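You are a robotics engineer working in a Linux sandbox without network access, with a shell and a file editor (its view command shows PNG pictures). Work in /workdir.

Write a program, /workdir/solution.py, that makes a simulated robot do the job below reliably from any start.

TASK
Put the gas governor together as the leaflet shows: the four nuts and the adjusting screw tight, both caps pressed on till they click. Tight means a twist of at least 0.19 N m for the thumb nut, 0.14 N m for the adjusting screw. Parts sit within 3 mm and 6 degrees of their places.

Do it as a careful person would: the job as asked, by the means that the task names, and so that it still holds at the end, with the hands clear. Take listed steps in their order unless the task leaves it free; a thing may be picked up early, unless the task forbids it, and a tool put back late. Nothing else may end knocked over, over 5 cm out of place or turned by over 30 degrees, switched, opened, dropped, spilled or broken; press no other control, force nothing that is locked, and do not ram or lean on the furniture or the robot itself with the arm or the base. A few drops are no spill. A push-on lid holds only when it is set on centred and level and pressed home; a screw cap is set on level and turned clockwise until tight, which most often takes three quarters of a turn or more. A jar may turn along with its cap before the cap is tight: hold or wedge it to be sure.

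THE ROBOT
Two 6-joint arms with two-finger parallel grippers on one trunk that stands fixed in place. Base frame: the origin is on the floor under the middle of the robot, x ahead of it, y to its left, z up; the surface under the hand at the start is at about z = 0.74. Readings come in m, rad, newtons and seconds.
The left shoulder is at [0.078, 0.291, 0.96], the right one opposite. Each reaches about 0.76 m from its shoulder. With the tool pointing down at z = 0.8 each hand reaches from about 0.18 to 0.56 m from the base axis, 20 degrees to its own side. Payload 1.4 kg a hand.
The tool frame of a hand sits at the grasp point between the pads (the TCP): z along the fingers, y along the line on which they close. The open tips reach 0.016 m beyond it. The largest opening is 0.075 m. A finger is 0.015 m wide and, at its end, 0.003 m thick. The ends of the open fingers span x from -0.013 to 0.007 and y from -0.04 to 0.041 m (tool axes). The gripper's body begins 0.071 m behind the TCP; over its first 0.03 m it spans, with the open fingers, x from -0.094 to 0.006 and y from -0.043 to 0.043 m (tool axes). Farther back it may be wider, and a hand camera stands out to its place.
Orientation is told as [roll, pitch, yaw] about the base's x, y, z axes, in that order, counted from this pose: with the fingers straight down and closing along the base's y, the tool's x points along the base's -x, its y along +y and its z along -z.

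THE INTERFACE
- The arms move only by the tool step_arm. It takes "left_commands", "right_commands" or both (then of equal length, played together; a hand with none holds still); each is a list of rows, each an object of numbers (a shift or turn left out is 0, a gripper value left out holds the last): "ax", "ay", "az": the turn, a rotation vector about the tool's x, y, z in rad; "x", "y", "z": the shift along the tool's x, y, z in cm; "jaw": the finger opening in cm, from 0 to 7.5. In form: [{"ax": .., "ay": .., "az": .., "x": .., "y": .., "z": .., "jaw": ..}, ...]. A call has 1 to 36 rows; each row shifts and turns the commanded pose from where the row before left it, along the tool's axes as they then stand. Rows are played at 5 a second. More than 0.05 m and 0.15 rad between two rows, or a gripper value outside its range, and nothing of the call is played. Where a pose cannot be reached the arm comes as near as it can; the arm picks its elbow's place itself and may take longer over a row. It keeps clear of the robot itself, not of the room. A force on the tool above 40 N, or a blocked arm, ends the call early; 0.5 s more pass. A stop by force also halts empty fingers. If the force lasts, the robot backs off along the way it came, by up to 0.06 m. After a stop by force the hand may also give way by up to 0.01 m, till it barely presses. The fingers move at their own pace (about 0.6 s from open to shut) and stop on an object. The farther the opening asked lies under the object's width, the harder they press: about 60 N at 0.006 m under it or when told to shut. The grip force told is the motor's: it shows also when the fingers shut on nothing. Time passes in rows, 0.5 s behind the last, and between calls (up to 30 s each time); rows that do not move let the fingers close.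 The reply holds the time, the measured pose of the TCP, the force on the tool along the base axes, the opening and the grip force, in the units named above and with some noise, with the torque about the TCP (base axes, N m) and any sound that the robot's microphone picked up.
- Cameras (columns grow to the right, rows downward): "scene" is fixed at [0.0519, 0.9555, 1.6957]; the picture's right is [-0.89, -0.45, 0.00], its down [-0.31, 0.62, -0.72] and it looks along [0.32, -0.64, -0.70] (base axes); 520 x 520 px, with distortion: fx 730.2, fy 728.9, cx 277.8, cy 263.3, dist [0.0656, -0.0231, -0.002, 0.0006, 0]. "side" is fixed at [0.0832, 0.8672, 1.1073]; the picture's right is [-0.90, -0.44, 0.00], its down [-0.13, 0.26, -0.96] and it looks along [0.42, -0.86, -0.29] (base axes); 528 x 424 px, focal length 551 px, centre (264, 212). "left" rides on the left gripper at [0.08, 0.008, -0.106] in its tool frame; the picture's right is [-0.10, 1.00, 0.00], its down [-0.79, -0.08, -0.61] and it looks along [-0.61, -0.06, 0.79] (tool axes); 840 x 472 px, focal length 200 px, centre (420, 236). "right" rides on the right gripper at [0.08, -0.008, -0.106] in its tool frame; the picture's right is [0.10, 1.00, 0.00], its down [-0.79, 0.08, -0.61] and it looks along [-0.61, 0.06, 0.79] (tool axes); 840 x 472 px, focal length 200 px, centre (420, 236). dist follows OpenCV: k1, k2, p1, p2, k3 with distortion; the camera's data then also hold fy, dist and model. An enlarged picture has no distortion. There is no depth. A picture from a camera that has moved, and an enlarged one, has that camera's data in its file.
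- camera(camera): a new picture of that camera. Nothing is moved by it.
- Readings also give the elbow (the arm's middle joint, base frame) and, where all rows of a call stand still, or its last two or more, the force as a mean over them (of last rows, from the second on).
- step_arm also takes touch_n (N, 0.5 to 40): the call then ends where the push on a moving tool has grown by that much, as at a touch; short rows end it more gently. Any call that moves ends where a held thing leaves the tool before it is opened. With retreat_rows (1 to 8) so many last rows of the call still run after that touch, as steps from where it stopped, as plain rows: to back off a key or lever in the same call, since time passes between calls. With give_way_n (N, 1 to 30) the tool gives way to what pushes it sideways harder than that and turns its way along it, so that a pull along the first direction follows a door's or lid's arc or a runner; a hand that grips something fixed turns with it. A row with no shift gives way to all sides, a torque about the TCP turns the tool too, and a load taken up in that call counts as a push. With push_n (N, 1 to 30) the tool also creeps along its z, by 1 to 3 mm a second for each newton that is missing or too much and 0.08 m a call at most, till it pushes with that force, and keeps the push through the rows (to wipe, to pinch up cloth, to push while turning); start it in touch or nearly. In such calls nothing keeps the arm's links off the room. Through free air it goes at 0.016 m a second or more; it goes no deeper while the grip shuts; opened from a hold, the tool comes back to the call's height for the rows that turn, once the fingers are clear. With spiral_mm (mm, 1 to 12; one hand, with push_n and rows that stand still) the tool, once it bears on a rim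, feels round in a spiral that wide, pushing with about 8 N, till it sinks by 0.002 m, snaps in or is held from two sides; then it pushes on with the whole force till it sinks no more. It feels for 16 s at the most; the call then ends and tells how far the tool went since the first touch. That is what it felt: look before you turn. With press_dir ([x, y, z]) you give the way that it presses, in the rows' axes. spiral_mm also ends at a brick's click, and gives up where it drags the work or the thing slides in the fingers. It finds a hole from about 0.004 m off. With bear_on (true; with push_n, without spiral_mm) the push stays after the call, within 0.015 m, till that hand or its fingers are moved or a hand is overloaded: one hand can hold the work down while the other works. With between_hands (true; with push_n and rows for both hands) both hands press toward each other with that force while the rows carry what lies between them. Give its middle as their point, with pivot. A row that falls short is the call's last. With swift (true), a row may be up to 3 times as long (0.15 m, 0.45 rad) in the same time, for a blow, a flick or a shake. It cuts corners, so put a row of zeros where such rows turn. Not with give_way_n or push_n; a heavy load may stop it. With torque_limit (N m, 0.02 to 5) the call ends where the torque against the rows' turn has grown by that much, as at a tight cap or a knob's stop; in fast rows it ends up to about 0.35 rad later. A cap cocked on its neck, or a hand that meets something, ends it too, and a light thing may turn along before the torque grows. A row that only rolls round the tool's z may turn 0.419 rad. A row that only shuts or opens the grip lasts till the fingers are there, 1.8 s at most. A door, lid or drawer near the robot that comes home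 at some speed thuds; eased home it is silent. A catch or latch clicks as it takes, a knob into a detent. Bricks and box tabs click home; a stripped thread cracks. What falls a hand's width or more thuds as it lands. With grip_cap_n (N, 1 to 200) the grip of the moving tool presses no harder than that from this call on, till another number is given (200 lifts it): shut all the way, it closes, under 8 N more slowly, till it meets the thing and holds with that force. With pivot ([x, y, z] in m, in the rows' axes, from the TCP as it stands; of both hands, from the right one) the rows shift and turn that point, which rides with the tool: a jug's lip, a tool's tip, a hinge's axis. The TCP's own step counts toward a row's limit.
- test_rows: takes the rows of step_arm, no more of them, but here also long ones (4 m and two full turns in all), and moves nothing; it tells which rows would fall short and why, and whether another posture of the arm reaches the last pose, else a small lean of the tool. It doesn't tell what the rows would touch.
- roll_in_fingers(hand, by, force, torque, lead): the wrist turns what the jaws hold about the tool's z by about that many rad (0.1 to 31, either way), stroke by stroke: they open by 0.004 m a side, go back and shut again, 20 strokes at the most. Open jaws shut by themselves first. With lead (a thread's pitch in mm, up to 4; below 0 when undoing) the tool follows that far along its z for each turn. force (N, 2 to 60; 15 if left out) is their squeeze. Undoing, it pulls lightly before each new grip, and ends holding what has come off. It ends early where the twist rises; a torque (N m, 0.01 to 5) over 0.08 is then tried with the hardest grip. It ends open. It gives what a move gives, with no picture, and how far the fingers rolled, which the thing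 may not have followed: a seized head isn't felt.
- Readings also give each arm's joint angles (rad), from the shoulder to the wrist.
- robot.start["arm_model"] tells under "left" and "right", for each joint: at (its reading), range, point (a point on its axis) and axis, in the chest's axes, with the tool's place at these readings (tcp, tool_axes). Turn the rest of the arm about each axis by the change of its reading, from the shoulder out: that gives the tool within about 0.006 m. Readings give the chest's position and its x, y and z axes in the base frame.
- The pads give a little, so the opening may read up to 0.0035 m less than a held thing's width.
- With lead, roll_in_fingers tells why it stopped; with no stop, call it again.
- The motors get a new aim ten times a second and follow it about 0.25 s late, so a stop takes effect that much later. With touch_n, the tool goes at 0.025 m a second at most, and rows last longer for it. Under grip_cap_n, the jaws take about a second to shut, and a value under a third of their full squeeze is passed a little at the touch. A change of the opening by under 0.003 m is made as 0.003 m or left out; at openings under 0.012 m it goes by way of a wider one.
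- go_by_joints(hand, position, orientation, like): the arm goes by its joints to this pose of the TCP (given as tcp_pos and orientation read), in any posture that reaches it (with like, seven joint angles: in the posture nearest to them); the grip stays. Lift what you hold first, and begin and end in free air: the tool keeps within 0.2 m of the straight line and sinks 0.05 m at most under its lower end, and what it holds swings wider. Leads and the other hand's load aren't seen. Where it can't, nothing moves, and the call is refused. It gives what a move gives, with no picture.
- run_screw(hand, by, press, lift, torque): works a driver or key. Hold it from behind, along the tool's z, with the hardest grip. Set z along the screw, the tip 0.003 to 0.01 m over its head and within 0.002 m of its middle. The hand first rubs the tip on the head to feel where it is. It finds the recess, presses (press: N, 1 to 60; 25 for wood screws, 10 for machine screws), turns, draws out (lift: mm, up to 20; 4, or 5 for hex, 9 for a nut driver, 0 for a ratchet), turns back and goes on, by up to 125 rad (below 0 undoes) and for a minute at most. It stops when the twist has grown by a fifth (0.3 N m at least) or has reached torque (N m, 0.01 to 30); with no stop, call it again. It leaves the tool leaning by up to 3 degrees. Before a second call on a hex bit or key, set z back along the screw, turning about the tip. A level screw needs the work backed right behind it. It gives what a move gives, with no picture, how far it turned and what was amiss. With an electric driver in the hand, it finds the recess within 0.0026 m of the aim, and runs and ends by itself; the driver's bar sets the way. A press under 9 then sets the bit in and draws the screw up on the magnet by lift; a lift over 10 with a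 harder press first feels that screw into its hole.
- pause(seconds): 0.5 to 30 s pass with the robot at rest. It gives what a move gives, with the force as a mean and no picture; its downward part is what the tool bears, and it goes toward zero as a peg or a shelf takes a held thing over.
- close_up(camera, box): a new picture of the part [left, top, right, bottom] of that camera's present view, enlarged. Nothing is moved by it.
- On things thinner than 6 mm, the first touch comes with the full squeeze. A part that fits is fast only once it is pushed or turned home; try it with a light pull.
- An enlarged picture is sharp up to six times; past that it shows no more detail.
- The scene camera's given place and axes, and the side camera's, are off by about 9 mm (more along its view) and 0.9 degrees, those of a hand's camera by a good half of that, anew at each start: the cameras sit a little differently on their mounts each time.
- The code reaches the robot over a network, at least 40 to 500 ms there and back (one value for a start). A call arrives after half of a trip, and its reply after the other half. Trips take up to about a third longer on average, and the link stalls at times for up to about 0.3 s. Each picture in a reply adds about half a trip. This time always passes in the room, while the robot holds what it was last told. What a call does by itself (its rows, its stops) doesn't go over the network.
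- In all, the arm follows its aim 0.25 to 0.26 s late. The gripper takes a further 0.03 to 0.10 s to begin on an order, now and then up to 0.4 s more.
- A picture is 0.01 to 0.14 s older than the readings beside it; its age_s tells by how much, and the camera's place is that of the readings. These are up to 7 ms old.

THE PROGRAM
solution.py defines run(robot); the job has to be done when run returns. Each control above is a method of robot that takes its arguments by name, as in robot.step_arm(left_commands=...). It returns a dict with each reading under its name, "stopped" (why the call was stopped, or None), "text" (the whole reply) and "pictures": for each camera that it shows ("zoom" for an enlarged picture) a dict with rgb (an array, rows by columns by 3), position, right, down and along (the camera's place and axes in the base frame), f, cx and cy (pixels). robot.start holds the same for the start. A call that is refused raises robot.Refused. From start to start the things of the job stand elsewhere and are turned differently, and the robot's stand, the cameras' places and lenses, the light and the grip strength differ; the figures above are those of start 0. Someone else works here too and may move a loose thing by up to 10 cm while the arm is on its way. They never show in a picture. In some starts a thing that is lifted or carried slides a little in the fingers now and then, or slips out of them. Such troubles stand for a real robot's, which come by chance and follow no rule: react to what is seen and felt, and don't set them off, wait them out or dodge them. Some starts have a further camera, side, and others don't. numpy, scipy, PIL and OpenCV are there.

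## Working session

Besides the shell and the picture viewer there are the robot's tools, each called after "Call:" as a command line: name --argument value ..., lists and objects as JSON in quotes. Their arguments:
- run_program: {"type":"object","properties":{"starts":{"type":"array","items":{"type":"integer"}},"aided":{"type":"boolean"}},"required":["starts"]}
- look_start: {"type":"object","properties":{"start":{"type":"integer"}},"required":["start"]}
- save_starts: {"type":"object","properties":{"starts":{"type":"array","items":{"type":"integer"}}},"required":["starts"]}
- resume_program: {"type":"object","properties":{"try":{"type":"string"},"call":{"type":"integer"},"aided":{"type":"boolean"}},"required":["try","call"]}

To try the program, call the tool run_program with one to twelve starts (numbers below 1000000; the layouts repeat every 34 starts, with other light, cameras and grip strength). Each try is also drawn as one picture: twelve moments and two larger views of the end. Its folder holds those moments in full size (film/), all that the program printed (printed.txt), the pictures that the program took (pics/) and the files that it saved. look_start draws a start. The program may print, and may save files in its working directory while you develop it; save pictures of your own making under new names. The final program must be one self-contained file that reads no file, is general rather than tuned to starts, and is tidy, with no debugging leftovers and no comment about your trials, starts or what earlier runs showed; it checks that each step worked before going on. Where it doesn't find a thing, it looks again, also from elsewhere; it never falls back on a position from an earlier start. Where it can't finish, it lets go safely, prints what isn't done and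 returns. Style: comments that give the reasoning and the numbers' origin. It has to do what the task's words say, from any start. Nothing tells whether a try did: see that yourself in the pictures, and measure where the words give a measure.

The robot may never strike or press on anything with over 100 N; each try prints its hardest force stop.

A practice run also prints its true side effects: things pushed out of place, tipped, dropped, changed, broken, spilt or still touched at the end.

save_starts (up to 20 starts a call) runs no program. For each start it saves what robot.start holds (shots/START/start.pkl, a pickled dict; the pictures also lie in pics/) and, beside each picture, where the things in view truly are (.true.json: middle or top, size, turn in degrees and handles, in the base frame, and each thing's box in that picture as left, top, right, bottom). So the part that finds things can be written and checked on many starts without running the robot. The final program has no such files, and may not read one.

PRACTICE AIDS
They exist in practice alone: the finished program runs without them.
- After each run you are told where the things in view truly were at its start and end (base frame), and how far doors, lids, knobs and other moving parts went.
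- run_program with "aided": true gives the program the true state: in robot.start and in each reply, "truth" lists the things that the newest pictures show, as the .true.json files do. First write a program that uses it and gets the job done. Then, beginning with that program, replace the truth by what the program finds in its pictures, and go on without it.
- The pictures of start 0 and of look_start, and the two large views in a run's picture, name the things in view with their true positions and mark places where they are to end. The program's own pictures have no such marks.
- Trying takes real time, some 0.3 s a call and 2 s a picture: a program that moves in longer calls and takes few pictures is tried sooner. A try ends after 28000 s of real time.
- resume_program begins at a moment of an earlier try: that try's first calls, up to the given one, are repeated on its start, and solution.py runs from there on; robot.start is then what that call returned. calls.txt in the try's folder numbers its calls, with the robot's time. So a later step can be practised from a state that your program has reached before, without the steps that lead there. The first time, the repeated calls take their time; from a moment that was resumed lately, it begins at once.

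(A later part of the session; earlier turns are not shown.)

```bash
cd /workdir; cat src/70_survey*
```

```text
# ---------------------------------------------------------------- finding the things

# Survey poses: the TCP's distance from the arm's base, its height, the tool's tilt, and bearings
# (outward is positive). The near ring sees the bench's front edge, the far one stays above the leaflet.
SCAN = [(280, 965, 0.0, (0.5, -0.15, -0.8)), (445, 1030, 0.35, (-0.75, -0.2, 0.35))]
# Calibration views of the body: the camera's distance from the arm's base, bearing, height and twist.
# They differ in every joint, so that the joints' errors can be told apart.
SIGHTS = [(210, 0, 1040, 0), (290, 0.35, 1000, 0.8), (290, -0.3, 990, -0.8), (230, -0.7, 1000, 0.8),
          (300, -0.7, 1010, -0.8), (280, -0.4, 980, 0), (330, 0.1, 1020, 0.3)]
FREE = [40, 40, 40, 0.1, 0.1, 0.1]  # sigmas of a fit that leaves the whole pose open
QUARTERS = [Pose(R=about_z(k * math.pi / 2)) for k in range(4)]


def quarter_scores(view, shape, pose):
    """The body's block looks alike after each quarter turn. The ports' edges tell two of the four
    from the others, and the colour of the brass nipple (or its red cap) tells those two apart."""
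    nipple = [[NIPPLE[0] + 2 * math.cos(a), 2 * math.sin(a), z] for a in range(6) for z in (47, 50, 53)]
    tones = view.tones
    warmth = tones[..., 1] - mat_tone(tones)[1]
    scores = []
    for turned in (pose @ quarter for quarter in QUARTERS):
        pixels = view.project(turned @ nipple)
        u, v = pixels[view.within(pixels)].astype(int).T
        shown = len(u) and view.unhidden(turned @ [[*NIPPLE, NIPPLE_TOP + 8]], [(shape, turned)] + view.blockers)[0]
        scores.append(refine(view, shape, turned, FREE).support + 0.2 * (warmth[v, u].mean() if shown else 0.1))
    return np.array(scores)


class Surveyor(Handler):
    def scan(self, swerve=0.0):
        """Takes each arm through the survey poses, and yields its views."""
        for arm in sorted(self.arms, key=lambda arm: arm is not self.active):
            for distance, height, tilt, bearings in SCAN:
                for bearing in arm.side * (np.array(bearings) + swerve):
                    place = arm.base + distance * np.array([math.cos(bearing), math.sin(bearing)])
                    self.travel(arm, Pose([*place, height], pointing_down(bearing, tilt)), 75)
                    yield arm.look()

    def overviews(self):
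        """The fixed camera sees the whole bench unless an arm is in its way; then the hands look round."""
        for swerve in (0, 0.25):
            for arm in self.arms:
                self.park(arm)
            picture = self.link.robot.camera(camera='scene')['pictures']['scene']
            yield View(picture, camera_of(picture))
            yield from self.scan(swerve)

    def spot_body(self, view):
        """Tries the body's outline all over the bench, in tiles small enough to keep its perspective."""
        half = 0.1 * (view.camera.t[2] - TABLE) + 15
        spots = np.mgrid[190 + half:740:2 * half, half - 600:600:2 * half].reshape(2, -1).T
        fits = [locate(view, self.bench.body.shape, standing(spot), half + 5, [30, 30, 5, 0.01, 0.01, 0.1],
                       yaws=np.radians(np.arange(0, 180, 7.5)), keep=1, level=True)
                for spot in spots if view.within(view.project(standing(spot).t), -30)
                and np.linalg.norm(spot - view.camera.t[:2]) < 1.8 * (view.camera.t[2] - TABLE)]
        return max([fit for fit in fits if fit.shown > 200], key=lambda fit: fit.support, default=Fit(None, 0, 0))

    def calibrate_arm(self, arm, fixed):
        """Looks at the body from all round, and fits the arm's error to that. The first arm also settles
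        where the body stands; for the second one that is `fixed`. Returns scores for its quarter turns."""
        body, sightings, scores = self.bench.body, {}, np.zeros(4)
        arm.error = 0 * arm.error
        for sight in SIGHTS * 2:  # one that fails is tried again when the others have narrowed the search
            distance, bearing, height, twist = sight
            place = arm.base + distance * np.array([math.cos(bearing), arm.side * math.sin(bearing)])
            middle = body.pose @ [0, 0, 30]
            pose = arm.drawn_in(arm.aimed(np.array([*place, height]), middle, twist))
            if sight in sightings or arm.margin(pose) < 0:
                continue
            self.travel(arm, pose, 75)
            doubt = (1.2, 0.8, 0.4)[min(len(sightings), 2)]
            view = arm.look(middle, 75 + 55 * doubt)
            fit = Fit(None, 0.0, 0)
            for roll in (0, 0.07, -0.07):  # the picture may also be turned about the line of sight
                start = Pose(middle, rotation(roll * unit(middle - view.camera.t))) @ body.pose.moved(-middle)
                near = locate(view, body.shape, start, 70 * doubt, FREE, yaws=body.shape.yaws(0.2 * doubt),
                              ranges=1 + np.arange(-5, 6) * 0.03 * doubt, keep=3)
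                fit = max(fit, refine(view, body.shape, near.pose, FREE, reach=3), key=lambda fit: fit.support)
                if fit.support > 0.62:
                    break
            log('calibrate', arm.name, fit, fit.pose.t - body.pose.t)  #DBG
            if fit.support > 0.5:
                before = arm.error
                sighting = arm.read, view.camera.inv() @ fit.pose
                pose, misfit = arm.calibrate([*sightings.values(), sighting], body.pose, fixed)
                if misfit.max() > 6:  # in units of the joints' play
                    arm.error = before
                    say('misfit', misfit)  #DBG
                    continue
                body.pose, sightings[sight] = pose, sighting
                scores += quarter_scores(view, body.shape, fit.pose)
        if len(sightings) < 5:
            raise Lost(body)
        return scores

    def calibrate(self):
        """The readings are some degrees off; the body, being large and angular, shows by how much."""
        body = self.bench.body
        for arm in self.arms:
            self.park(arm)
            arm.calibrate_mount()
        for view in self.overviews():
            fit = self.spot_body(view)
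            log('spot', 'body', fit, fit.pose and fit.pose.t)  #DBG
            # Other things on the bench match up to a third of the body's outline.
            for _ in range(2 if fit.support > 0.38 else 0):
                body.pose = standing(fit.pose.t, fit.pose.yaw)
                near, far = sorted(self.arms, key=lambda arm: arm.distance(body.pose.t))
                try:
                    scores = self.calibrate_arm(near, False) + self.calibrate_arm(far, True)
                except Lost:
                    picture = self.link.robot.camera(camera='scene')['pictures']['scene']
                    fit = self.spot_body(View(picture, camera_of(picture)))
                    continue
                say('quarters', scores)  #DBG
                body.pose = body.pose @ QUARTERS[scores.argmax()]
                return
        raise Trouble('the body was not found')

    def face(self, spot, radius):
        """An arm whose camera has a near, steep and free view of a spot."""
        arm = self.active
        if arm:
            camera = arm.camera(arm.read, arm.error)
            around = spot + [[x, y, z] for x in (-radius, radius) for y in (-radius, radius) for z in (0, radius)]
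            seen = camera.inv() @ around
            # In the picture's upper half, as the fingers fill the lower one.
            shown = np.all(abs(seen[:, :2]) < seen[:, 2:] * [1.3, 1.1]) and np.all(seen[:, 1] < -0.13 * seen[:, 2])
            if shown and np.linalg.norm(spot[:2] - camera.t[:2]) < 190 and camera.t[2] < TABLE + 280:
                return arm
        arm = min(self.arms, key=lambda arm: arm.distance(spot))
        place = spot + 95 * unit([*(arm.base - spot[:2]), 0]) + (self.bench.ceiling() - TABLE + 168) * UP
        place[0] = max(place[0], BEAM + 60)
        pose = arm.drawn_in(arm.aimed(place, spot))
        self.travel(arm, arm.drawn_in(arm.aimed(pose @ arm.mount.t, spot)), 75)
        return arm

    def match(self, view, thing, lean, spot, reach):
        """The best fit of a thing that rests near a spot with this lean, at any turn."""
        shape, others = thing.shape, [(other.shape, other.pose) for other in self.bench.others(thing)]
        pose, ranges = standing(spot) @ shape.leaning(lean), (0.96, 0.98, 1, 1.02, 1.04)
        sigmas = shape.doubts(pose, 7, 0.008)
        if not lean:
            yaws = shape.yaws(min(shape.symmetry, math.pi) / 2, 0.08)
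            return locate(view, shape, pose, reach, sigmas, others, yaws, ranges, level=True)
        # A gleaming stem passes for a rim seen edge on, so each eighth of the turn gets its own fit.
        sectors = [yaws for yaws in np.array_split(shape.yaws(math.pi, 0.08, lean), 8) if len(yaws)]
        fit = max((locate(view, shape, pose, reach + shape.height / 4, sigmas, others, yaws, ranges, level=True)
                   for yaws in sectors), key=lambda fit: fit.support)
        # Such a plain outline is also found on the leaflet and on other parts, but not with mat all round.
        fit.support *= allowance(pose) * (mat_round(view, shape, fit.pose) > 0.78)
        return fit

    def examine(self, spot, things, radius):
        """Tells which of these things, if any, stands at a spot. If it was missing, its pose is noted."""
        arm = self.face(spot, radius)
        view = arm.look(spot + 0.4 * radius * UP, 1.4 * radius + 15)
        # One thing of each kind: a missing one, or else the nearest, which may be all that there is here.
        things = sorted(things, key=lambda thing: -np.linalg.norm(thing.pose.t - spot) if thing.pose else 0)
        found = [(thing, self.match(view, thing, lean, spot, 0.4 * radius + 10))
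                 for thing in {thing.name: thing for thing in things}.values()
                 for lean in ([0.0] if thing.steady else thing.leans)]
        # A short outline is easily found in a part of a longer one.
        thing, fit = max(found, key=lambda item: item[1].support * item[1].shown ** 0.25 * (item[1].shown > 35))
        log('examine', thing.name, fit, np.r_[fit.pose.t, math.degrees(fit.pose.lean), sorted([item[1].support for item in found])[-2:]], view, [(thing.shape, fit.pose)])  #DBG
        if fit.support > 0.45 and fit.shown > 35 and not thing.pose:
            turn = quarter_scores(view, thing.shape, fit.pose).argmax() if thing is self.bench.body else 0
            thing.pose = thing.settled(fit.pose) @ QUARTERS[turn]

    def survey(self, swerve=0.0):
        """Maps the bench, forgets things that have left their places, and looks for all that are missing."""
        plan = Plan(list(self.scan(swerve)))
        for thing in self.bench.vacated(plan):
            thing.pose = None
        for large, disc, least, radius in ((True, 90, 4000, 75), (False, 30, 50, 25)):
            things = [thing for thing in self.bench.things if (thing.shape.radius > 40) == large]
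            spots = [spot for spot in plan.islands(self.bench.others(), disc, least)
                     if spot[0] > BEAM and min(arm.distance(spot) for arm in self.arms) < 730]
            # Across the bench from the hand that is out. Last come spots that may be bits of furniture, or
            # belong to the next workplace, which begins at y = 570.
            for spot in sorted(spots, key=lambda spot: (abs(spot[1]) > 570, self.bench.room(spot[None]) < 25,
                                                        -spot[1] * self.active.side)):
                if not all(thing.pose for thing in things):
                    self.examine(spot, things, radius)
        for thing in self.bench.missing():
            thing.steady = False
        self.bench.chart(plan, np.array([arm.base for arm in self.arms]))
```

```bash
cd /workdir; head -c 29000 src/80_assembly*
```

```text
# ---------------------------------------------------------------- putting it together

class Step:
    """A part and its place in the governor. Heights are those of its foot, in the body's frame: `entry`
    where it could first touch, `rest` where it is let go, `seat` where it ends."""

    def __init__(self, name, entry, rest, seat, at=(0, 0), turns=0, tips=None, twist=0.0):
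        self.name, self.shape, self.width = name, SHAPES[name], HOLDS[name][0]
        self.entry, self.rest, self.seat, self.at = entry, rest, seat, at
        self.thread, self.twist = 2 * math.pi * turns, twist  # the turn till it seats, and the twist to end with
        self.tips = tips or rest + HOLDS[name][1]  # how low the fingertips get
        self.headings = 32 if name == RUBBER else 10 if turns else 2  # the hand's choice, 3 degrees apart
        self.placed = False
        self.turned = 0.0

    @property
    def height(self):
        """Where the placed part should be by now."""
        return np.interp(self.turned, [0, self.thread], [self.rest, self.seat]) if self.thread else self.seat


def leaflet():
    """The steps in the leaflet's order; the nuts go crosswise, so that the diaphragm is clamped evenly.
    The twists are the task's plus 0.11 N m, twice the friction in the wrist's reading."""
    return [Step('filter ring', 38, 23, 12),  # the fingers do not fit into the bore; it drops the last bit
            Step('valve spindle', 45, 12, 12), Step('diaphragm', 70, 70, 46), Step('spring', 65.5, 60, 60),
            Step('spring button', 98, 93, 93), Step('cover', 108, 48, 48),
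            *[Step('thumb nut', 70, 60, 54, STUDS[k], turns=6, tips=59.5, twist=0.30) for k in (0, 2, 1, 3)],
            Step('adjusting screw', 118.5, 113, 108, turns=3, tips=125.5, twist=0.25),
            Step('test point cap', 54, 46, 43, NIPPLE), Step('dust cap', 133, 114, 111)]


# The tightest fits leave 0.6 mm of play, and the pictures may be off by as much or twice that. These are
# the sideways aims of three rounds, each after a fresh look.
PECKS = [[(0, 0)] + [radius * about_z(start + k * 2 * math.pi / n)[:2, 0] for k in range(n)]
         for radius, start, n in ((0.8, 0, 5), (1.5, 0, 8), (1.1, 0.5, 7))]


def sides(swing):
    """The middle of a run of headings, and one to either side."""
    return [swing[k * len(swing) // 4] for k in (2, 1, 3)]


class Assembler(Surveyor):
    def __init__(self, robot):
        super().__init__(robot)
        self.steps = leaflet()  # those still to do
        self.built = self.bench.body.shape  # the governor as the finished steps left it

    # where to work

    def hand_at(self, step, heading, tips, site=None):
        return Pose((site or self.bench.body.pose) @ [*step.at, tips + Gripper.TIP], pointing_down(heading))

    def hover(self, arm, step, heading):
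        return arm.drawn_in(self.hand_at(step, heading, step.rest + step.shape.height + 14))

    def swing(self, arm, step, site=None):
        """The longest run of headings, clockwise, at which this hand has room for a step."""
        site = site or self.bench.body.pose
        # Off the middle, the hand's back has to miss the cover's tube.
        things = [Thing('cover', site.raised(48))] if any(step.at) else []
        longest = run = []
        for heading in arm.bearing(site.t) + np.radians(np.arange(126, -127, -3)):
            pose = self.hand_at(step, heading, step.tips, site)
            room = self.room(arm, pose, step.width + 8, step.entry - step.rest + 10, things)
            run = run + [heading] if room > 3.5 else []
            longest = max(longest, run, key=len)
        return longest

    def workers(self, step):
        """The arms that can do a step, each with its swing. A cramped one is left out if the other is not."""
        swings = {arm: self.swing(arm, step) for arm in self.arms}
        most = max(map(len, swings.values()))
        if most <= step.headings / 2:
            raise Trouble(f'no hand has room to fit the {step.name}')
        least = max(min(step.headings, most - 1), 0.4 * most if any(step.at) else 0)
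        return {arm: swing for arm, swing in swings.items() if len(swing) > least}

    def suits(self, site, spare):
        """Whether all steps can be done there, with `spare` more headings than they should have."""
        return all(any(len(self.swing(arm, step, site)) > step.headings + spare for arm in self.arms)
                   for step in reversed(self.steps))

    def sites(self):
        """Likely poses for the governor, each with the things that stand in the way. Those that take
        the fewest things moved or passed from arm to arm come first."""
        body, bench = self.bench.body, self.bench
        parts = bench.others(body)
        places = np.array([part.pose.t[:2] for part in parts]).reshape(-1, 2)
        radii = np.array([part.shape.radius for part in parts])
        found = []
        for spot in np.mgrid[300:460:12, -500:501:12].reshape(2, -1).T.astype(float):
            near = [arm for arm in self.arms if arm.distance(spot) < 435]
            if bench.on_mat[Plan.cells(spot)] < 85 or bench.unblocked[Plan.cells(spot)] < 165:
                continue
            far = np.all([np.linalg.norm(places - arm.base, axis=1) > 470 for arm in near], 0)
            # An arm cannot turn a nut that points straight at it. So a side faces the arm that works
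            # alone, or the middle between the two; the nipple faces neither.
            facings = [arm.bearing(spot) for arm in near if 300 < arm.distance(spot) < 395] + [0.0] * (len(near) > 1)
            for yaw in [facing + k * math.pi / 2 for facing in facings for k in (0, 1, -1)]:
                posts = Thing('body', standing(spot, yaw)).posts
                if (standing(spot, yaw) @ np.insert(STUDS, 2, 0, 1))[:, 0].min() < BEAM + 95:
                    continue
                gaps = (np.linalg.norm(places[:, None] - posts[:, :2], axis=2) - posts[:, 2]).min(1) - radii
                cost = ((far | (gaps < 24)).sum() + np.clip(45 - gaps, 0, 21).sum() / 60
                        + np.linalg.norm(spot - body.pose.t[:2]) / 300)
                found.append((cost, standing(spot, yaw), [part for part, gap in zip(parts, gaps) if gap < 24]))
        return [site[1:] for site in sorted(found, key=lambda site: site[0])]

    def arrange(self):
        """Takes one step toward a better site: moves a part out of its way, or else the body onto it.
        Returns whether there was any such step."""
        body = self.bench.body
        grasps = self.grasps(body, self.arms, TILTS, self.bench.others(body), 0.0)[:40]
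        fast = set()  # parts for which no other place was found
        for site, in_the_way in self.sites():
            things = self.bench.others(body, *in_the_way)
            grasp = next((grasp for grasp in grasps if fast.isdisjoint(in_the_way)
                          and self.room(grasp.arm, grasp.pose(site), grasp.width + 8, grasp.rise, things) > 7), None)
            if grasp and self.suits(site, 4):
                say('site', site.t, round(math.degrees(site.yaw)), grasp.arm.name, round(math.degrees(grasp.tilt)), round(grasp.width), [t.name for t in in_the_way])  #DBG
                if not in_the_way:
                    self.pick(grasp)
                    self.set_down(grasp.arm, site)
                    return True
                with self.keeping_free(Thing('body', site)):
                    if self.shift(in_the_way[0], [min(self.arms, key=lambda arm: arm.distance(site.t))], False):
                        return True
                fast.add(in_the_way[0])
        return self.shift(body, self.arms, True) or self.free(body)

    # setting parts in

    def note(self, step, placed):
        step.placed = placed
        self.bench.body.shape = self.built.plus(step.shape, (*step.at, step.height)) if placed else self.built

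    def set_in(self, arm, step, heading):
        """Lowers the held part to where it rests in the governor, and lets go."""
        body, grasp = self.bench.body, arm.grasp

        def tool(height):
            yaw = heading - heading_of(grasp.grip.inv())
            if step.shape.symmetry:
                yaw += wrap(body.pose.yaw - yaw, step.shape.symmetry)
            return grasp.pose(Pose(body.pose @ [*step.at, height], about_z(yaw)))

        # A square part hides most of the governor, which is then first measured from 110 mm to the side.
        aside = np.zeros(3)
        if step.shape.symmetry:
            aside = max((110 * side * tool(0).R[:, 1] for side in (1, -1)),
                        key=lambda shift: min(arm.margin(tool(step.entry + 8).moved(shift)), 0.1) + shift[0] / 5000)
        for misses in PECKS:
            self.travel(arm, self.above(arm, tool(step.entry + 8).moved(aside)))
            self.inspect(arm)
            for _ in range(4):  # each fit is held back a little by the last height
                if self.observe(arm, body) < (1 if step.shape.symmetry else 5):
                    break
            self.travel(arm, tool(step.entry + 10))
            self.inspect(arm)
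            for _ in range(3):
                arm.settle(tool(step.entry + 7), 0.7)
                if (self.glimpse(arm, body) if step.shape.symmetry else self.observe(arm, body, 6)) < 0.7:
                    break
            if step.name == RUBBER:
                return self.lay_on_studs(arm, step, tool(step.rest))
            if self.peck(arm, step, tool(step.rest), misses):
                self.note(step, True)
                return self.release(arm, 3)
            self.move(arm, tool(step.entry + 10), stride=4)
        raise Trouble(f'the {step.name} does not go in')

    def sink(self, arm, pose):
        """Goes straight down toward a pose in calls of 2 mm, each of which makes up for the joints' sideways
        lag so far. Three that get nowhere mean a touch of about 5 N. Returns how high above it the tool ends."""
        heights = [arm.pose.t[2] - pose.t[2]]
        while heights[-1] > 0.7 and (len(heights) < 5 or heights[-4] - heights[-1] > 1.5):
            arm.line(pose.raised(heights[-1] - 2), touch_n=5)
            heights.append(arm.pose.t[2] - pose.t[2])
            say('  sink', arm.pose.t - pose.t, arm.reading('wrist_force'), (arm.link.reply['stopped'] or '')[:0] + '!' * bool(arm.link.reply['stopped']))  #DBG
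        return heights[-1]

    def peck(self, arm, step, goal, misses):
        """Tries to sink the held part to its rest, aiming off by each of `misses` in turn and lifting it
        in between. Heights are known to 3 mm; a part that is caught stays higher by the depth of its fit."""
        for miss in misses:
            aim = goal.moved([*miss, 0])
            arm.settle(aim.raised(arm.pose.t[2] - goal.t[2] + (4 if any(miss) else 0)))
            high = self.sink(arm, aim.raised(-2)) - 2
            say('ends', step.name, arm.pose.t - goal.t, np.array(miss))  #DBG
            self.feel(arm)
            if high < min(0.6 * (step.entry - step.rest), 6):
                return True
        return False

    def lay_on_studs(self, arm, step, pose):
        """Even the lightest grip narrows the diaphragm too much for the studs. So it is laid on their tips,
        4 mm off, and then slid on."""
        heading = heading_of(pose)
        start = pose.moved(4 * about_z(heading)[:, 0])
        arm.settle(start.raised(4))
        self.feel(arm)
        self.sink(arm, start.raised(-1))
        part, arm.grasp = arm.held, None
        part.pose = self.bench.body.pose.raised(STUD_TOP)
        self.bench.things.append(part)
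        # Let go all at once, it would still be narrow enough to tip.
        arm.play([arm.opening + 3.2] + [arm.read] * 4 + [step.width + 12])
        check(self, step)  #DBG
        for _ in range(4):
            self.move(arm, self.hand_at(step, heading_of(arm.pose), step.rest + 30), stride=8)
            arm.settle(self.hover(arm, step, heading), 1.5)
            self.observe(arm, self.bench.body, 6)
            fit = self.sight_square(arm, step, [Pose([0, 0, STUD_TOP])], 0.01)
            if fit.support < 0.45:
                break
            self.slide_on(arm, step, heading, fit.pose.t - self.bench.body.pose.t)
        self.bench.things.remove(part)
        self.note(step, True)

    def slide_on(self, arm, step, heading, offset):
        """The flat pads push the diaphragm's hub only the way they close. They first centre it sideways, and
        after a quarter turn take it past the middle, where its four holes meet the studs together."""
        ahead, left, _ = about_z(heading).T
        along = offset @ ahead
        cage = self.hand_at(step, heading, step.rest + 8)
        # The rubber and the arm give by 1 mm before it slides.
        arm.settle(cage.moved(along * ahead - np.clip(offset @ left / 2, -1, 1) * left), stride=6)
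        arm.play([step.width + 0.5, arm.read, step.width + 12], grip_cap_n=10)
        check(self, step)  #DBG
        cage = self.hand_at(step, heading - math.pi / 2, step.rest + 8)
        arm.settle(cage.moved(along * ahead), 0.8)
        arm.jaws(step.width + 3)
        arm.settle(cage.moved(-math.copysign(6, along) * ahead), 1.2, stride=1.2)
        arm.jaws(step.width + 12)
        check(self, step)  #DBG

    def press(self, arm, step, heading, force):
        """Pushes on the middle of a part's top with the shut fingertips. Returns how high over its seat
        that leaves it. The arm gives by up to 1 mm for each newton, so it is sent that much deeper."""
        top, deeper = step.shape.height, 2 + force
        arm.jaws(0, grip_cap_n=10)
        arm.settle(self.hand_at(step, heading, step.rest + top + 6), 0.7)
        high = self.lower(arm, self.hand_at(step, heading, step.seat + top - deeper), force) - deeper
        say('pressed', step.name, force, round(high, 1))  #DBG
        self.move(arm, self.hover(arm, step, heading), stride=12)
        arm.jaws(step.width + 8)
        return high

    # checking

    def sight(self, arm, step):
        """The best fit of a placed part, at any height from its seat to where it enters."""
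        body, shape = self.bench.body, step.shape
        self.observe(arm, body, 10)
        view = arm.look(body.pose @ [*step.at, step.seat + shape.height / 2], shape.size + 12)
        others = [(self.built, body.pose)]
        fits = [refine(view, shape, body.pose @ Pose([*step.at, height]), [0.8, 0.8, 3, 0.05, 0.05, 0.02], others,
                       reach=1.2) for height in np.arange(step.seat, step.entry + 2, 2.0)]
        fit = max(fits, key=lambda fit: fit.support * (fit.shown > 20))
        log('sight', step.name, fit, np.r_[(body.pose.inv() @ fit.pose).t, step.height, math.degrees(fit.pose.lean)], view, [(shape, fit.pose, others)])  #DBG
        return fit

    def sight_square(self, arm, step, poses, doubt):
        """The best fit of a square part near these poses in the body's frame; it may lean by `doubt` more."""
        body, shape = self.bench.body, step.shape
        view = arm.look(body.pose @ [0, 0, STUD_TOP], shape.size + 15)
        sigmas = [4, 4, 40 * doubt, doubt, doubt, 0.1]
        fit = max((locate(view, shape, body.pose @ pose, 15, sigmas, yaws=shape.yaws(0.15), level=True)
                   for pose in poses), key=lambda fit: fit.support)
        log('caught', step.name, fit, np.r_[(body.pose.inv() @ fit.pose).t, math.degrees(fit.pose.lean)], view, [(shape, fit.pose)])  #DBG
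        return fit

    def seated(self, step, pose):
        pose = self.bench.body.pose.inv() @ pose
        return pose.t[2] < step.height + 3.5 and pose.lean < 0.1

    def search_governor(self, step):
        """Looks from three sides for a missing part that may be caught on the governor, or even in its place."""
        arm, swing = max(self.workers(step).items(), key=lambda worker: len(worker[1]))
        # A square part lies on its seat, on the studs' tips, or on both: 24 mm over 88 mm is 0.27 rad.
        poses = [Pose([0, 0, step.seat]), Pose([0, 0, STUD_TOP])] + [
            Pose([0, 0, (step.seat + STUD_TOP) / 2], rotation(about_z(k * math.pi / 4) @ [0.27, 0, 0]))
            for k in range(8)]
        fits = []
        for heading in sides(swing):
            self.travel(arm, self.above(arm, self.hand_at(step, heading, step.entry + step.shape.height + 14)), 75)
            fits.append(self.sight_square(arm, step, poses, 0.06) if step.shape.symmetry else self.sight(arm, step))
            if fits[-1].support > 0.55:
                break
        fit = max(fits, key=lambda fit: fit.support)
        if fit.support > 0.45:
            part = next(thing for thing in self.bench.missing() if thing.name == step.name)
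            part.pose = fit.pose
            if self.seated(step, fit.pose):
                self.bench.things.remove(part)
                self.note(step, True)

    def misplaced(self, arm, step, swing):
        """Looks at a placed part, from up to three sides. Returns its pose if no picture shows it where
        it should be and one shows it higher; if it shows in none, what the fingers felt stands."""
        check(self, step)  #DBG
        wrong = None
        for heading in [None] + sides(swing)[1:]:
            if heading is not None:
                self.move(arm, self.hover(arm, step, heading))
            fit = self.sight(arm, step)
            if fit.support > 0.35:
                if self.seated(step, fit.pose):
                    return None
                wrong = fit.pose
        return wrong

    def take_back(self, step, pose):
        """Makes a badly placed part a loose thing again, so that the step starts over. With no pose, it is
        looked for."""
        self.note(step, False)
        self.bench.things.append(Thing(step.name, pose))
        raise Trouble(f'the {step.name} does not sit right')

    # threads

    def turn(self, arm, rows, **options):
        reply = arm.play(rows, **options)
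        if reply['stopped']:
            raise Trouble('the hand was stopped while it turned')
        return reply[f'{arm.name}_moment'][2]

    def reach_for(self, arm, step, heading):
        """Brings the open fingers round a nut or the screw, wherever the turning has left the governor."""
        self.note(step, True)
        self.observe(arm, self.bench.body, 6)
        if arm.settle(self.hand_at(step, heading, step.tips), 0.7, stride=6)['stopped']:
            raise Trouble(f'the fingers were stopped on their way to the {step.name}')

    def run_down(self, arm, step, swing):
        """Spins a nut or the screw down, as many turns as its thread is long. The grip is so light that
        the pads slip before the governor does."""
        arm.jaws(step.width + 8, grip_cap_n=18)
        while step.turned < step.thread:
            self.reach_for(arm, step, swing[0])
            rows, start, turned = [], step.turned, step.turned
            while turned < min(step.thread, start + 12):
                angle = min(swing[0] - swing[-1], step.thread - turned + 0.1)
                path = [arm.as_read(self.hand_at(step, heading, step.tips))
                        for heading in np.linspace(swing[0], swing[0] - angle, math.ceil(angle / 0.4) + 1)]
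                # The arm lags by a row, so each way ends with a row that stands still.
                stroke = [step.width - 2.5, *path[1:], path[-1], step.width + 8, *path[-2::-1], path[0]]
                if len(rows + stroke) > 36:
                    self.turn(arm, rows, swift=True)
                    rows, step.turned = [], turned
                rows += stroke
                turned += angle - 0.035  # less the wrist's play
            self.turn(arm, rows, swift=True)
            step.turned = turned

    def tighten(self, arm, step, swing):
        """Turns on in steps of 0.1 rad with the hardest grip until the wrist feels the twist, for a turn at
        most. The hand aims 8 mm low, which presses the governor onto the mat so that it does not turn along."""
        headings = np.arange(swing[0], max(swing[-1], swing[0] - 1.6) - 0.01, -0.1)
        for _ in range(math.ceil(7 / (headings[0] - headings[-1]))):
            self.reach_for(arm, step, swing[0])
            arm.jaws(0, grip_cap_n=200)
            if abs(arm.opening - step.width) > 4:
                raise Trouble(f'the {step.name} is not between the fingers')
            path = [arm.as_read(self.hand_at(step, heading, step.tips - 8)) for heading in headings]
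            self.turn(arm, [path[0]] * 4)
            twists = [0.0]
            for before, after in zip(path, path[1:]):
                twists.append(self.turn(arm, [after] * 4, origin=before))
                # The reading has 0.05 N m of noise, so the one before has to bear it out, unless it is far over.
                tight = twists[-1] > step.twist + (0 if twists[-2] > step.twist - 0.1 else 0.1)
                if tight:
                    break
            say('twists', np.array(twists))  #DBG
            arm.play([after.raised(8)] * 3, opening=step.width + 8, origin=after)
            if tight:
                return True
        return False

    def screw_down(self, arm, step, swing):
        self.move(arm, self.hover(arm, step, swing[0]))
        try:
            self.run_down(arm, step, swing)
            check(self, step)  #DBG
            tight = self.tighten(arm, step, swing)
        finally:
            arm.jaws(step.width + 8)
        self.move(arm, self.hover(arm, step, heading_of(arm.pose)), stride=8)
        if not tight:
            step.turned = step.thread / 2
            raise Trouble(f'the {step.name} does not get tight')
        if self.misplaced(arm, step, swing):
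            raise Trouble(f'the {step.name} jams before it is down')

    # the job

    def parts_for(self, step):
        return [thing for thing in self.bench.others() if thing.name == step.name]

    def ready(self, step):
        held = any(arm.grasp and arm.held.name == step.name for arm in self.arms)
        return bool(self.bench.body.pose and (step.placed or held or self.parts_for(step)))

    def do(self, step):
        swings = self.workers(step)
        if step.placed:
            arm = max(swings, key=lambda arm: len(swings[arm]))
        else:
            part = min(self.parts_for(step), key=lambda part: min(arm.distance(part.pose.t) for arm in swings))
            arm = self.fetch(part, list(swings))
        swing = swings[arm]
        heading = sides(swing)[0]
        if step.placed:
            self.travel(arm, self.above(arm, self.hover(arm, step, heading)), step.width + 8)
            self.observe(arm, self.bench.body)
            self.move(arm, self.hover(arm, step, heading))
        else:
            self.link.heard = ''
            self.set_in(arm, step, heading + (math.pi / 4 if step.name == RUBBER else 0))
        if step.name == RUBBER:
            # Caught on the studs, its hub stays 11 mm high or more; without it, the spindle is 9.5 mm lower.
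            high = self.press(arm, step, heading, 5)
            if not -4.5 < high < 5.5:
                self.take_back(step, None)
        if step.name.endswith('cap'):
            for force in (10, 16, 24):
                self.press(arm, step, heading, force)
                if 'snap' in self.link.heard:
                    break
            else:
                self.take_back(step, self.sight(arm, step).pose)
        wrong = not step.turned and self.misplaced(arm, step, swing)
        if wrong:
            self.take_back(step, wrong)
        if step.thread:
            self.screw_down(arm, step, swing)
        self.note(step, True)
        self.built = self.bench.body.shape

    def assemble(self):
        """Works through the steps. After trouble it takes stock and tries again, five times for each step."""
        self.calibrate()
        troubles = 0
        while self.steps:
            step = self.steps[0]
            try:
                for swerve in (0, 0.2, -0.2) if troubles or not self.ready(step) else ():
                    if self.bench.missing():
                        self.survey(swerve)
                        check_survey(self)  #DBG
                    if self.bench.body.pose and not self.ready(step) and troubles:
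                        self.search_governor(step)
                self.empty_hands()
                if not self.ready(step):
                    troubles = math.inf
                    raise Trouble('not found: ' + ', '.join(thing.name for thing in self.bench.missing()))
                dump(self)  #DBG
                # Only the bare body can be lifted.
                for _ in range(10 if self.bench.body.shape is SHAPES['body'] else 0):
                    if self.suits(self.bench.body.pose, 2) or not self.arrange():
                        break
                    dump(self)  #DBG
                say('STEP', step.name, self.link.reply['time_s'])  #DBG
                self.do(step)
                self.steps, troubles = self.steps[1:], 0
            except Trouble as trouble:
                say('TROUBLE', trouble, self.link.reply['time_s'])  #DBG
                troubles += 1
                if troubles > 5:
                    raise

    def leave(self):
        """Stands whatever is still in the fingers on the bench, and takes both hands clear."""
        for _ in range(3):
            try:
                self.empty_hands()
                for arm in sorted(self.arms, key=lambda arm: arm is not self.active):
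                    self.park(arm)
                return
            except Trouble as trouble:
                print(f'While clearing the hands: {trouble}.')


def run(robot):
    assembler = Assembler(robot)
    try:
        assembler.assemble()
    except Trouble as trouble:
        print(f'Stopped: {trouble}.')
    except Exception as error:  # a picture or reading that makes no sense must not leave a part in the air
        print(f'Stopped by {error!r}.')
    assembler.leave()
    left = ', '.join(step.name for step in assembler.steps)
    print(f'Not done: {left}.' if left else 'The governor is put together.')
```

```bash
cd /workdir; ls dev; cat dev/dbg.py; cat dev/main.py; cat dev/e16.py; cat dev/e17.py; cat dev/resume.py; cat dev/q11.py; cat /tmp/q0.txt /tmp/q1.txt
```

```text
__pycache__
_state.py
base.py
build.py
dbg.py
e1.py
e10.py
e11.py
e12.py
e13.py
e14.py
e15.py
e16.py
e17.py
e2.py
e3.py
e4.py
e5.py
e6.py
e7.py
e8.py
e9.py
edge0.py
m1.pkl
m1.py
m2.pkl
m2.py
m3.py
m4.py
m5.py
main.py
maps.py
plan_view.py
q1.py
q10.py
q11.py
q2.py
q3.py
q4.py
q5.py
q6.py
q7.py
q8.py
q9.py
resume.py
sol.py
t1.py
t2.py
t3.py
t4.py
t5.py
t6.py
t6b.py
import pickle as _pk, time as _time, os as _os, traceback as _tb
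from PIL import Image as _Im
np.set_printoptions(precision=2,suppress=True,linewidth=170,floatmode='fixed')
NAMES={'governor body':'body','governor cover':'cover'}
def overlay(view,items):
    im=view.rgb.copy()
    for shape,pose,*others in items:
        pts,_=view.visible_edges(shape,pose,others[0] if others else ())
        for u,w in view.project(pose@pts):
            if abs(u)<3000 and abs(w)<3000: cv2.circle(im,(int(round(u*8)),int(round(w*8))),9,(255,0,255),-1,cv2.LINE_AA,3)
    return im
_N=[0];_LOG=[None];_T={};_H=[None]
def say(*a):
    if _LOG[0] is None: _LOG[0]=open('log.txt','w',buffering=1)
    print(*a,file=_LOG[0])
def log(tag,name,fit,delta,view=None,items=()):
    _N[0]+=1
    say('#%d'%_N[0],tag,name,'%.2f/%d'%(fit.support,fit.shown),delta)
    if view is not None:
        _os.makedirs('dbg',exist_ok=True)
        _Im.fromarray(overlay(view,items)).save('dbg/%03d.jpg'%_N[0],quality=80)
def rd(a,tag=''):
    r=a.link.reply
    say('t%.0f'%r['time_s'],a.name[0],tag,'p',a.pose.t,'F',a.reading('wrist_force'),'w%.1f g%.0f'%(a.opening,a.reading('grasp_force')),(r['stopped'] or '')[:60])
_call=Link.call
def _logged(self,control,**a):
    r=_call(self,control,**a)
    for l in r['text'].split('\n'):
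        if not l.startswith(('time_s','left','right','chest','stopped')) and l.strip() and 'mean' not in l: say('  >> t%.0f'%r['time_s'],l[:200])
    if r['stopped'] and 'changed by as much' not in r['stopped']: say('  STOP t%.0f'%r['time_s'],r['stopped'][:200])
    return r
Link.call=_logged
def truth_now(H):
    if 'truth' not in H.link.robot.start: return []
    T=H.link.robot.camera(camera=(H.active or H.arms[0]).name)['truth']
    return [dict(t,name=NAMES.get(t['name'],t['name'])) for t in T]
def check(H,step):
    T=truth_now(H);b=[t for t in T if t['name']=='body'] or [t for t in T if t['name']=='cover']
    if not b: return
    b=b[0];P=standing(np.array(b['centre'][:2])*1000,math.radians(b['yaw']))
    c=[(P.inv()@[*np.array(t['centre'][:2])*1000,1000*t['foot_top_z'][0]],t) for t in T if t['name']==step.name]
    if not c: return say('TRUE',step.name,'hidden')
    p,t=min(c,key=lambda c:np.linalg.norm(c[0][:2]-step.at))
    say('TRUE',step.name,np.round(p-[*step.at,0]),'seat',step.seat,'tilt',t['tilt'],'rel %.0f'%math.degrees(wrap(math.radians(t['yaw']-b['yaw']))),'body',P.t[:2],b['yaw'])
def check_survey(H):
    say('surveyed',H.link.reply['time_s'],[(t.name,t.pose and np.round(t.pose.t[:2]).tolist()) for t in H.bench.things])
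def dump(H):
    link=H.link;_os.makedirs('state',exist_ok=True)
    st=dict(arms=[(a.mount.t,a.mount.R,a.error,a.lens) for a in H.arms],things=[(t.name,t.pose and (t.pose.t,t.pose.R)) for t in H.bench.things],
        maps=(H.bench.on_mat.astype('f2'),H.bench.unblocked.astype('f2')),active=H.active and H.active.name,steps=[(s.placed,s.turned) for s in H.steps],t=link.reply['time_s'])
    _pk.dump(st,open('state/%04d.pkl'%link.reply['time_s'],'wb'))
def restore(robot):
    import zlib,base64
    D=_pk.loads(zlib.decompress(base64.b64decode(STATES[min(STATES,key=lambda t:abs(t-robot.start['time_s']))])))
    H=Assembler.__new__(Assembler);H.link=Link(robot);H.bench=Bench();H.reserved=[];H.arms=[]
    for name,(t,R,e,lens) in zip(('left','right'),D['arms']):
        a=Arm.__new__(Arm);a.link,a.name,a.side=H.link,name,1 if name=='left' else -1
        a.base=np.array([60.,300.*a.side]);a.mount=Pose(t,R);a.error=np.array(e);a.lens=lens;a.grasp=None;H.arms.append(a)
    H.active={'left':H.arms[0],'right':H.arms[1],None:None}[D['active']]
    H.bench.things=[Thing(n,p and Pose(*p)) for n,p in D['things']];b=H.bench.body=[t for t in H.bench.things if t.name=='body'][0]
    H.bench.on_mat,H.bench.unblocked=[cv2.resize(m.astype('f4')*2,None,fx=3,fy=3)[1:,1:][:430,:760] for m in D['maps']]
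    S=leaflet();k=len(S)-len(D['steps']);H.steps=S[k:]
    for s in S[:k]: b.shape=b.shape.plus(SHAPES[s.name],(*s.at,s.seat))
    H.built=b.shape
    for s,(p,t) in zip(H.steps,D['steps']): s.placed,s.turned=p,t
    H.note(H.steps[0],H.steps[0].placed)
    H.calibrate=lambda:None;H.link.call('pause',seconds=.5)
    return H
def run(robot):
    t0=_time.time();H=Assembler(robot)
    try: H.assemble();say('DONE',H.link.reply['time_s'],'real',round(_time.time()-t0))
    except Exception as e:
        say('FAILED',repr(e),H.link.reply['time_s'],'real',round(_time.time()-t0));say(_tb.format_exc()[-900:])
    H.leave()
def true_of(H,name,near):
    T=[t for t in truth_now(H) if t['name']==name]
    if not T: return None
    t=min(T,key=lambda t:np.linalg.norm(1000*np.array(t['centre'][:2])-near[:2]))
    return t['tilt'],np.round(1000*np.array(t['centre'])-near,1)
def mid(th): return th.pose@[0,0,th.shape.height/2]
def topple(H,th):
    gs=H.grasps(th,H.arms,RIGHTING,H.bench.others(th))
    for g in gs: g.lay(RIGHTING.sum()-g.tilt)
    gs=[g for g in gs if g.posture.lean>th.pose.lean+1]
    return H.carry(gs,H.arms,False)
def run(robot):
    H=Assembler(robot);H.calibrate();H.survey()
    jobs=[('valve spindle',1),('thumb nut',2),('adjusting screw',1),('spring',1),('test point cap',2),('dust cap',2),('spring button',2),('adjusting screw',2),('thumb nut',1)]
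    k=int(abs(robot.start['left_wrist_force'][0]*10+robot.start['right_tcp_pos'][0]*1e4))%len(jobs)
    for rnd in range(1):
        done=[]
        for name,n in (jobs+jobs)[k:k+4]:
            c=[t for t in H.bench.others() if t.name==name and t not in done and not t.toppled]
            if not c: continue
            th=min(c,key=lambda t:min(a.distance(t.pose.t) for a in H.arms))
            say('TOPPLE',name,n)
            try:
                for i in range(n):
                    if not topple(H,th):
                        H.shift(th,H.arms,True)
                        if not topple(H,th): say('NO WAY');break
                    say('TRUE toppled',name,round(math.degrees(th.pose.lean)),true_of(H,name,mid(th)))
            except Trouble as e:
                say('TROUBLE in toppling',e)
                try: H.empty_hands()
                except Trouble: pass
            done.append(th)
        for th in done:
            if th in H.bench.things: th.pose=None
        for sw in (0,.2):
            if H.bench.missing(): H.survey(sw)
        for th in done:
            for attempt in range(3):
                if not th.pose: H.survey(.1*attempt)
                if not th.pose: say('NOT FOUND',th.name);continue
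                say('RIGHT',th.name,round(math.degrees(th.pose.lean)),H.link.reply['time_s'])
                try:
                    H.empty_hands()
                    a=H.fetch(th,H.arms);place=standing(th.pose.t,th.pose.yaw);H.set_down(a,place)
                    say('TRUE righted',th.name,true_of(H,th.name,mid(th)));break
                except Trouble as e: say('TROUBLE',e)
    H.leave();say('DONE')
def run(robot):
    H=restore(robot);step=H.steps[0]
    if step.name!='cover':
        H.survey();dump(H);H.steps=H.steps[:1]
        try: H.assemble()
        except Trouble as t: say('FAILED',t)
        return
    grasps=H.grasps;want=[0]
    def picky(thing,*a):
        g=grasps(thing,*a)
        if thing.name=='cover': g.sort(key=lambda g:abs(wrap(heading_of(g.pose())-thing.pose.yaw-want[0],math.pi/2)))
        return g
    H.grasps=picky
    release=H.release
    for want[0] in (0.78,0.6,-0.6,0):
        say('TRIAL',want[0],H.link.reply['time_s'])
        try:
            swings=H.workers(step);arm=H.fetch(H.parts_for(step)[0],list(swings))
            say('rel',math.degrees(wrap(heading_of(arm.grasp.grip.inv()),math.pi/2)),arm.name)
            H.release=lambda *a:None
            try: H.set_in(arm,step,sides(swings[arm])[0])
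            finally: H.release=release
            H.note(step,False)
            H.move(arm,arm.pose.raised(70),stride=3)
        except Trouble as t: say('TROUBLE',t)
        H.empty_hands()
        if H.bench.missing(): H.survey()
"""python3 dev/resume.py RUN:TIME|STEP ... : writes dev/_state.py from the dumps, prints the call numbers"""
import sys,re,pickle,zlib,base64,glob,numpy as np
S={}
for a in sys.argv[1:]:
    run,t=a.split(':')
    if not t.isdigit(): t=[float(l.split()[-1]) for l in open(f'/workdir/runs/{run}/log.txt') if l.startswith('STEP '+t)][0]
    f=min(glob.glob(f'/workdir/runs/{run}/state/*.pkl'),key=lambda f:abs(int(f[-8:-4])-float(t)))
    D=pickle.load(open(f,'rb'));D['maps']=[np.clip(m[::3,::3]/2,-120,120).astype('i1') for m in D['maps']]
    calls=[l.split() for l in open(f'/workdir/runs/{run}/calls.txt') if re.match(r'\s*\d+ ',l)]
    print(run,[' '.join(c) for c in calls if abs(float(c[1])-D['t'])<0.7],D['t'],len(D['steps']))
    S[D['t']]=base64.b64encode(zlib.compress(pickle.dumps(D)))
open('/workdir/dev/_state.py','w').write('STATES=%r\n'%S)
"""offline planner under random moves and drops: q11.py PART(0|1) SEED [P]"""
from sol import *
import sol,pickle,glob,sys,json,time,re,copy
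np.set_printoptions(precision=0,suppress=True,linewidth=170)
class R: pass
def load(H,D):
    for a,(t,Rm,e,l) in zip(H.arms,D['arms']): a.error=e
    H.bench.things=[Thing(n,p and Pose(*p)) for n,p in D['things']];H.bench.body=[t for t in H.bench.things if t.name=='body'][0]
    H.bench.on_mat,H.bench.unblocked=[m.astype(float) for m in D['maps']]
def states():
    S={}
    for d in sorted(glob.glob('/workdir/runs/05[58]_start*')+glob.glob('/workdir/runs/06*_start*')):
        f=sorted(glob.glob(d+'/state/*.pkl'))
        if f and int(f[0][-8:-4])<330: S[int(d.split('start')[1])%34]=f[0]
    return S
class Fake(Assembler):
    P=0.3
    def fits(self,thing,pose):
        t=Thing(thing.name,pose);p=t.posts
        if (self.bench.on_mat[Plan.cells(p)]-p[:,2]).min()<8: return False
        o=np.vstack([x.posts for x in self.bench.others(thing)]+[np.zeros(4)])
        return (np.linalg.norm(p[:,None,:2]-o[:,:2],axis=2)-p[:,None,2]-o[:,2]).min()>8
    def disturb(self,t):
        if self.moves<1 and rng.random()<self.P:
            for _ in range(20):
                p=t.pose.moved(rng.uniform(30,100)*about_z(rng.uniform(0,6.3))[:,0])
                if self.fits(t,p): t.pose=p;self.moves+=1;self.n.append('MOVED');raise Trouble('moved')
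    def pick(self,g):
        self.disturb(g.thing)
        g.arm.grasp=g;self.bench.things.remove(g.thing);self.n.append(g.thing.name[:3]+g.arm.name[0].upper()+('%d'%round(math.degrees(g.tilt)) if g.tilt else ''))
    def set_down(self,arm,place):
        t=arm.held;end=t.settled(place.moved([*rng.normal(0,1.5,2),0]))
        self.bench.things.append(t);arm.grasp=None
        if self.moves<1 and rng.random()<self.P/2:
            k=rng.random();p=standing(t.pose.t*k+end.t*(1-k),end.yaw+k*wrap(t.pose.yaw-end.yaw))
            if len(t.leans)>1 and rng.random()<0.3: p=standing(p.t,rng.uniform(0,6.28))@t.shape.leaning(rng.choice(t.leans[1:]))
            if self.fits(t,p): t.pose=p;self.moves+=1;self.n.append('DROP%d'%math.degrees(p.lean));raise Trouble('moved')
        t.pose=end;self.n[-1]+='>%d,%d'%tuple(end.t[:2])
    def push(self,arm,thing,start,way,*a):
        self.n.append('push');thing.pose=thing.pose.moved(way)
if __name__=='__main__':
  part,seed=int(sys.argv[1]),int(sys.argv[2]);n=bad=0;T0=time.time();picks=0
  for s,f in sorted(states().items())[part::2]:
    rng=np.random.default_rng(100*seed+s)
    r=R();r.start=pickle.load(open('/workdir/shots/0/start.pkl','rb'))
    H=Fake(r);load(H,pickle.load(open(f,'rb')));b=H.bench.body;H.P=float(sys.argv[3]) if sys.argv[3:] else .6
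    while H.steps:
        st=H.steps[0];H.n=[];H.moves=0;why=None
        for tries in range(3):
            try:
                for _ in range(10 if b.shape is SHAPES['body'] else 0):
                    if H.suits(b.pose,2) or not H.arrange(): break
                arms=list(H.workers(st))
                p=min(H.parts_for(st),key=lambda t:min(a.distance(t.pose.t) for a in arms))
                a=H.fetch(p,arms);a.grasp=None;why=None;break
            except Trouble as t:
                if str(t)!='moved': why=str(t)
        n+=H.moves;picks+=len(H.n)
        if why:
            bad+=1;p=min(H.parts_for(st),key=lambda t:min(a.distance(t.pose.t) for a in H.arms)) if 'no hand' in why else p
            print(s,seed,why[:22],p.pose.t[:2],round(math.degrees(p.pose.lean)),'body',b.pose.t[:2],round(math.degrees(b.pose.yaw)),[a.name[0] for a in arms],'|',' '.join(H.n)[-110:],flush=True)
            pickle.dump(dict(arms=[(0,0,a.error,0) for a in H.arms],things=[(t.name,t.pose and (t.pose.t,t.pose.R)) for t in H.bench.things],maps=(H.bench.on_mat.astype('f2'),H.bench.unblocked.astype('f2')),left=len(H.steps)),open(f'/tmp/case_{s}_{seed}_{len(H.steps)}.pkl','wb'))
            H.bench.things.remove(p)
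        b.shape=b.shape.plus(st.shape,(*st.at,st.seat));H.steps=H.steps[1:]
  print('disturbances',n,'bad',bad,'picks',picks,'time',round(time.time()-T0))
```

```bash
cd /workdir; grep -n "examine\|TROUBLE\|STEP" runs/058_start102/log.txt | tail -32; ls runs/058_start106/state | head -3; cat /tmp/q0.txt /tmp/q1.txt
```

```text
19:#18 examine dust cap 0.81/162 [ 371.19 -223.92  739.85    0.11    0.16    0.81]
20:#19 examine thumb nut 0.68/156 [ 550.87 -190.96  741.45    0.52    0.38    0.68]
21:#20 examine adjusting screw 0.75/174 [354.19 -37.80 741.94   0.76   0.63   0.75]
22:#21 examine thumb nut 0.67/157 [451.66  -0.68 742.50   0.55   0.34   0.67]
23:#22 examine spring button 0.18/39 [507.93  41.11 740.08   0.02   0.36   0.51]
24:#23 examine filter ring 0.87/167 [297.50  56.53 740.86   0.46   0.28   0.87]
25:#24 examine thumb nut 0.70/157 [623.44  90.67 739.24   0.13   0.50   0.70]
26:#25 examine spring 0.66/136 [367.42  96.21 740.49   0.19   0.46   0.66]
27:#26 examine spring button 0.75/132 [373.68 139.96 739.87   0.05   0.41   0.75]
28:#27 examine thumb nut 0.71/157 [614.14 147.66 738.97   0.08   0.48   0.71]
29:#28 examine valve spindle 0.77/178 [405.74 410.66 739.75   0.80   0.42   0.77]
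30:#29 examine test point cap 0.83/84 [480.51 478.05 740.51   0.67   0.16   0.83]
43:STEP filter ring 246.1
70:STEP valve spindle 295.1
111:STEP diaphragm 356.3
142:STEP spring 442.8
166:STEP spring button 489.6
189:STEP cover 530.6
254:STEP thumb nut 647.5
290:STEP thumb nut 860.7
307:TROUBLE the thumb nut is not in the fingers 915.0
308:#132 examine thumb nut 0.60/156 [440.31 161.44 736.28   0.39   0.53   0.60]
310:STEP thumb nut 964.7
351:TROUBLE the thumb nut does not get tight 1311.0
352:STEP thumb nut 1311.0
367:TROUBLE the thumb nut does not get tight 1564.2
368:STEP thumb nut 1564.2
383:TROUBLE the thumb nut does not get tight 1819.8
384:STEP thumb nut 1819.8
399:TROUBLE the thumb nut does not get tight 2071.5
400:STEP thumb nut 2071.5
415:TROUBLE the thumb nut does not get tight 2327.3
0195.pkl
0253.pkl
0342.pkl
```

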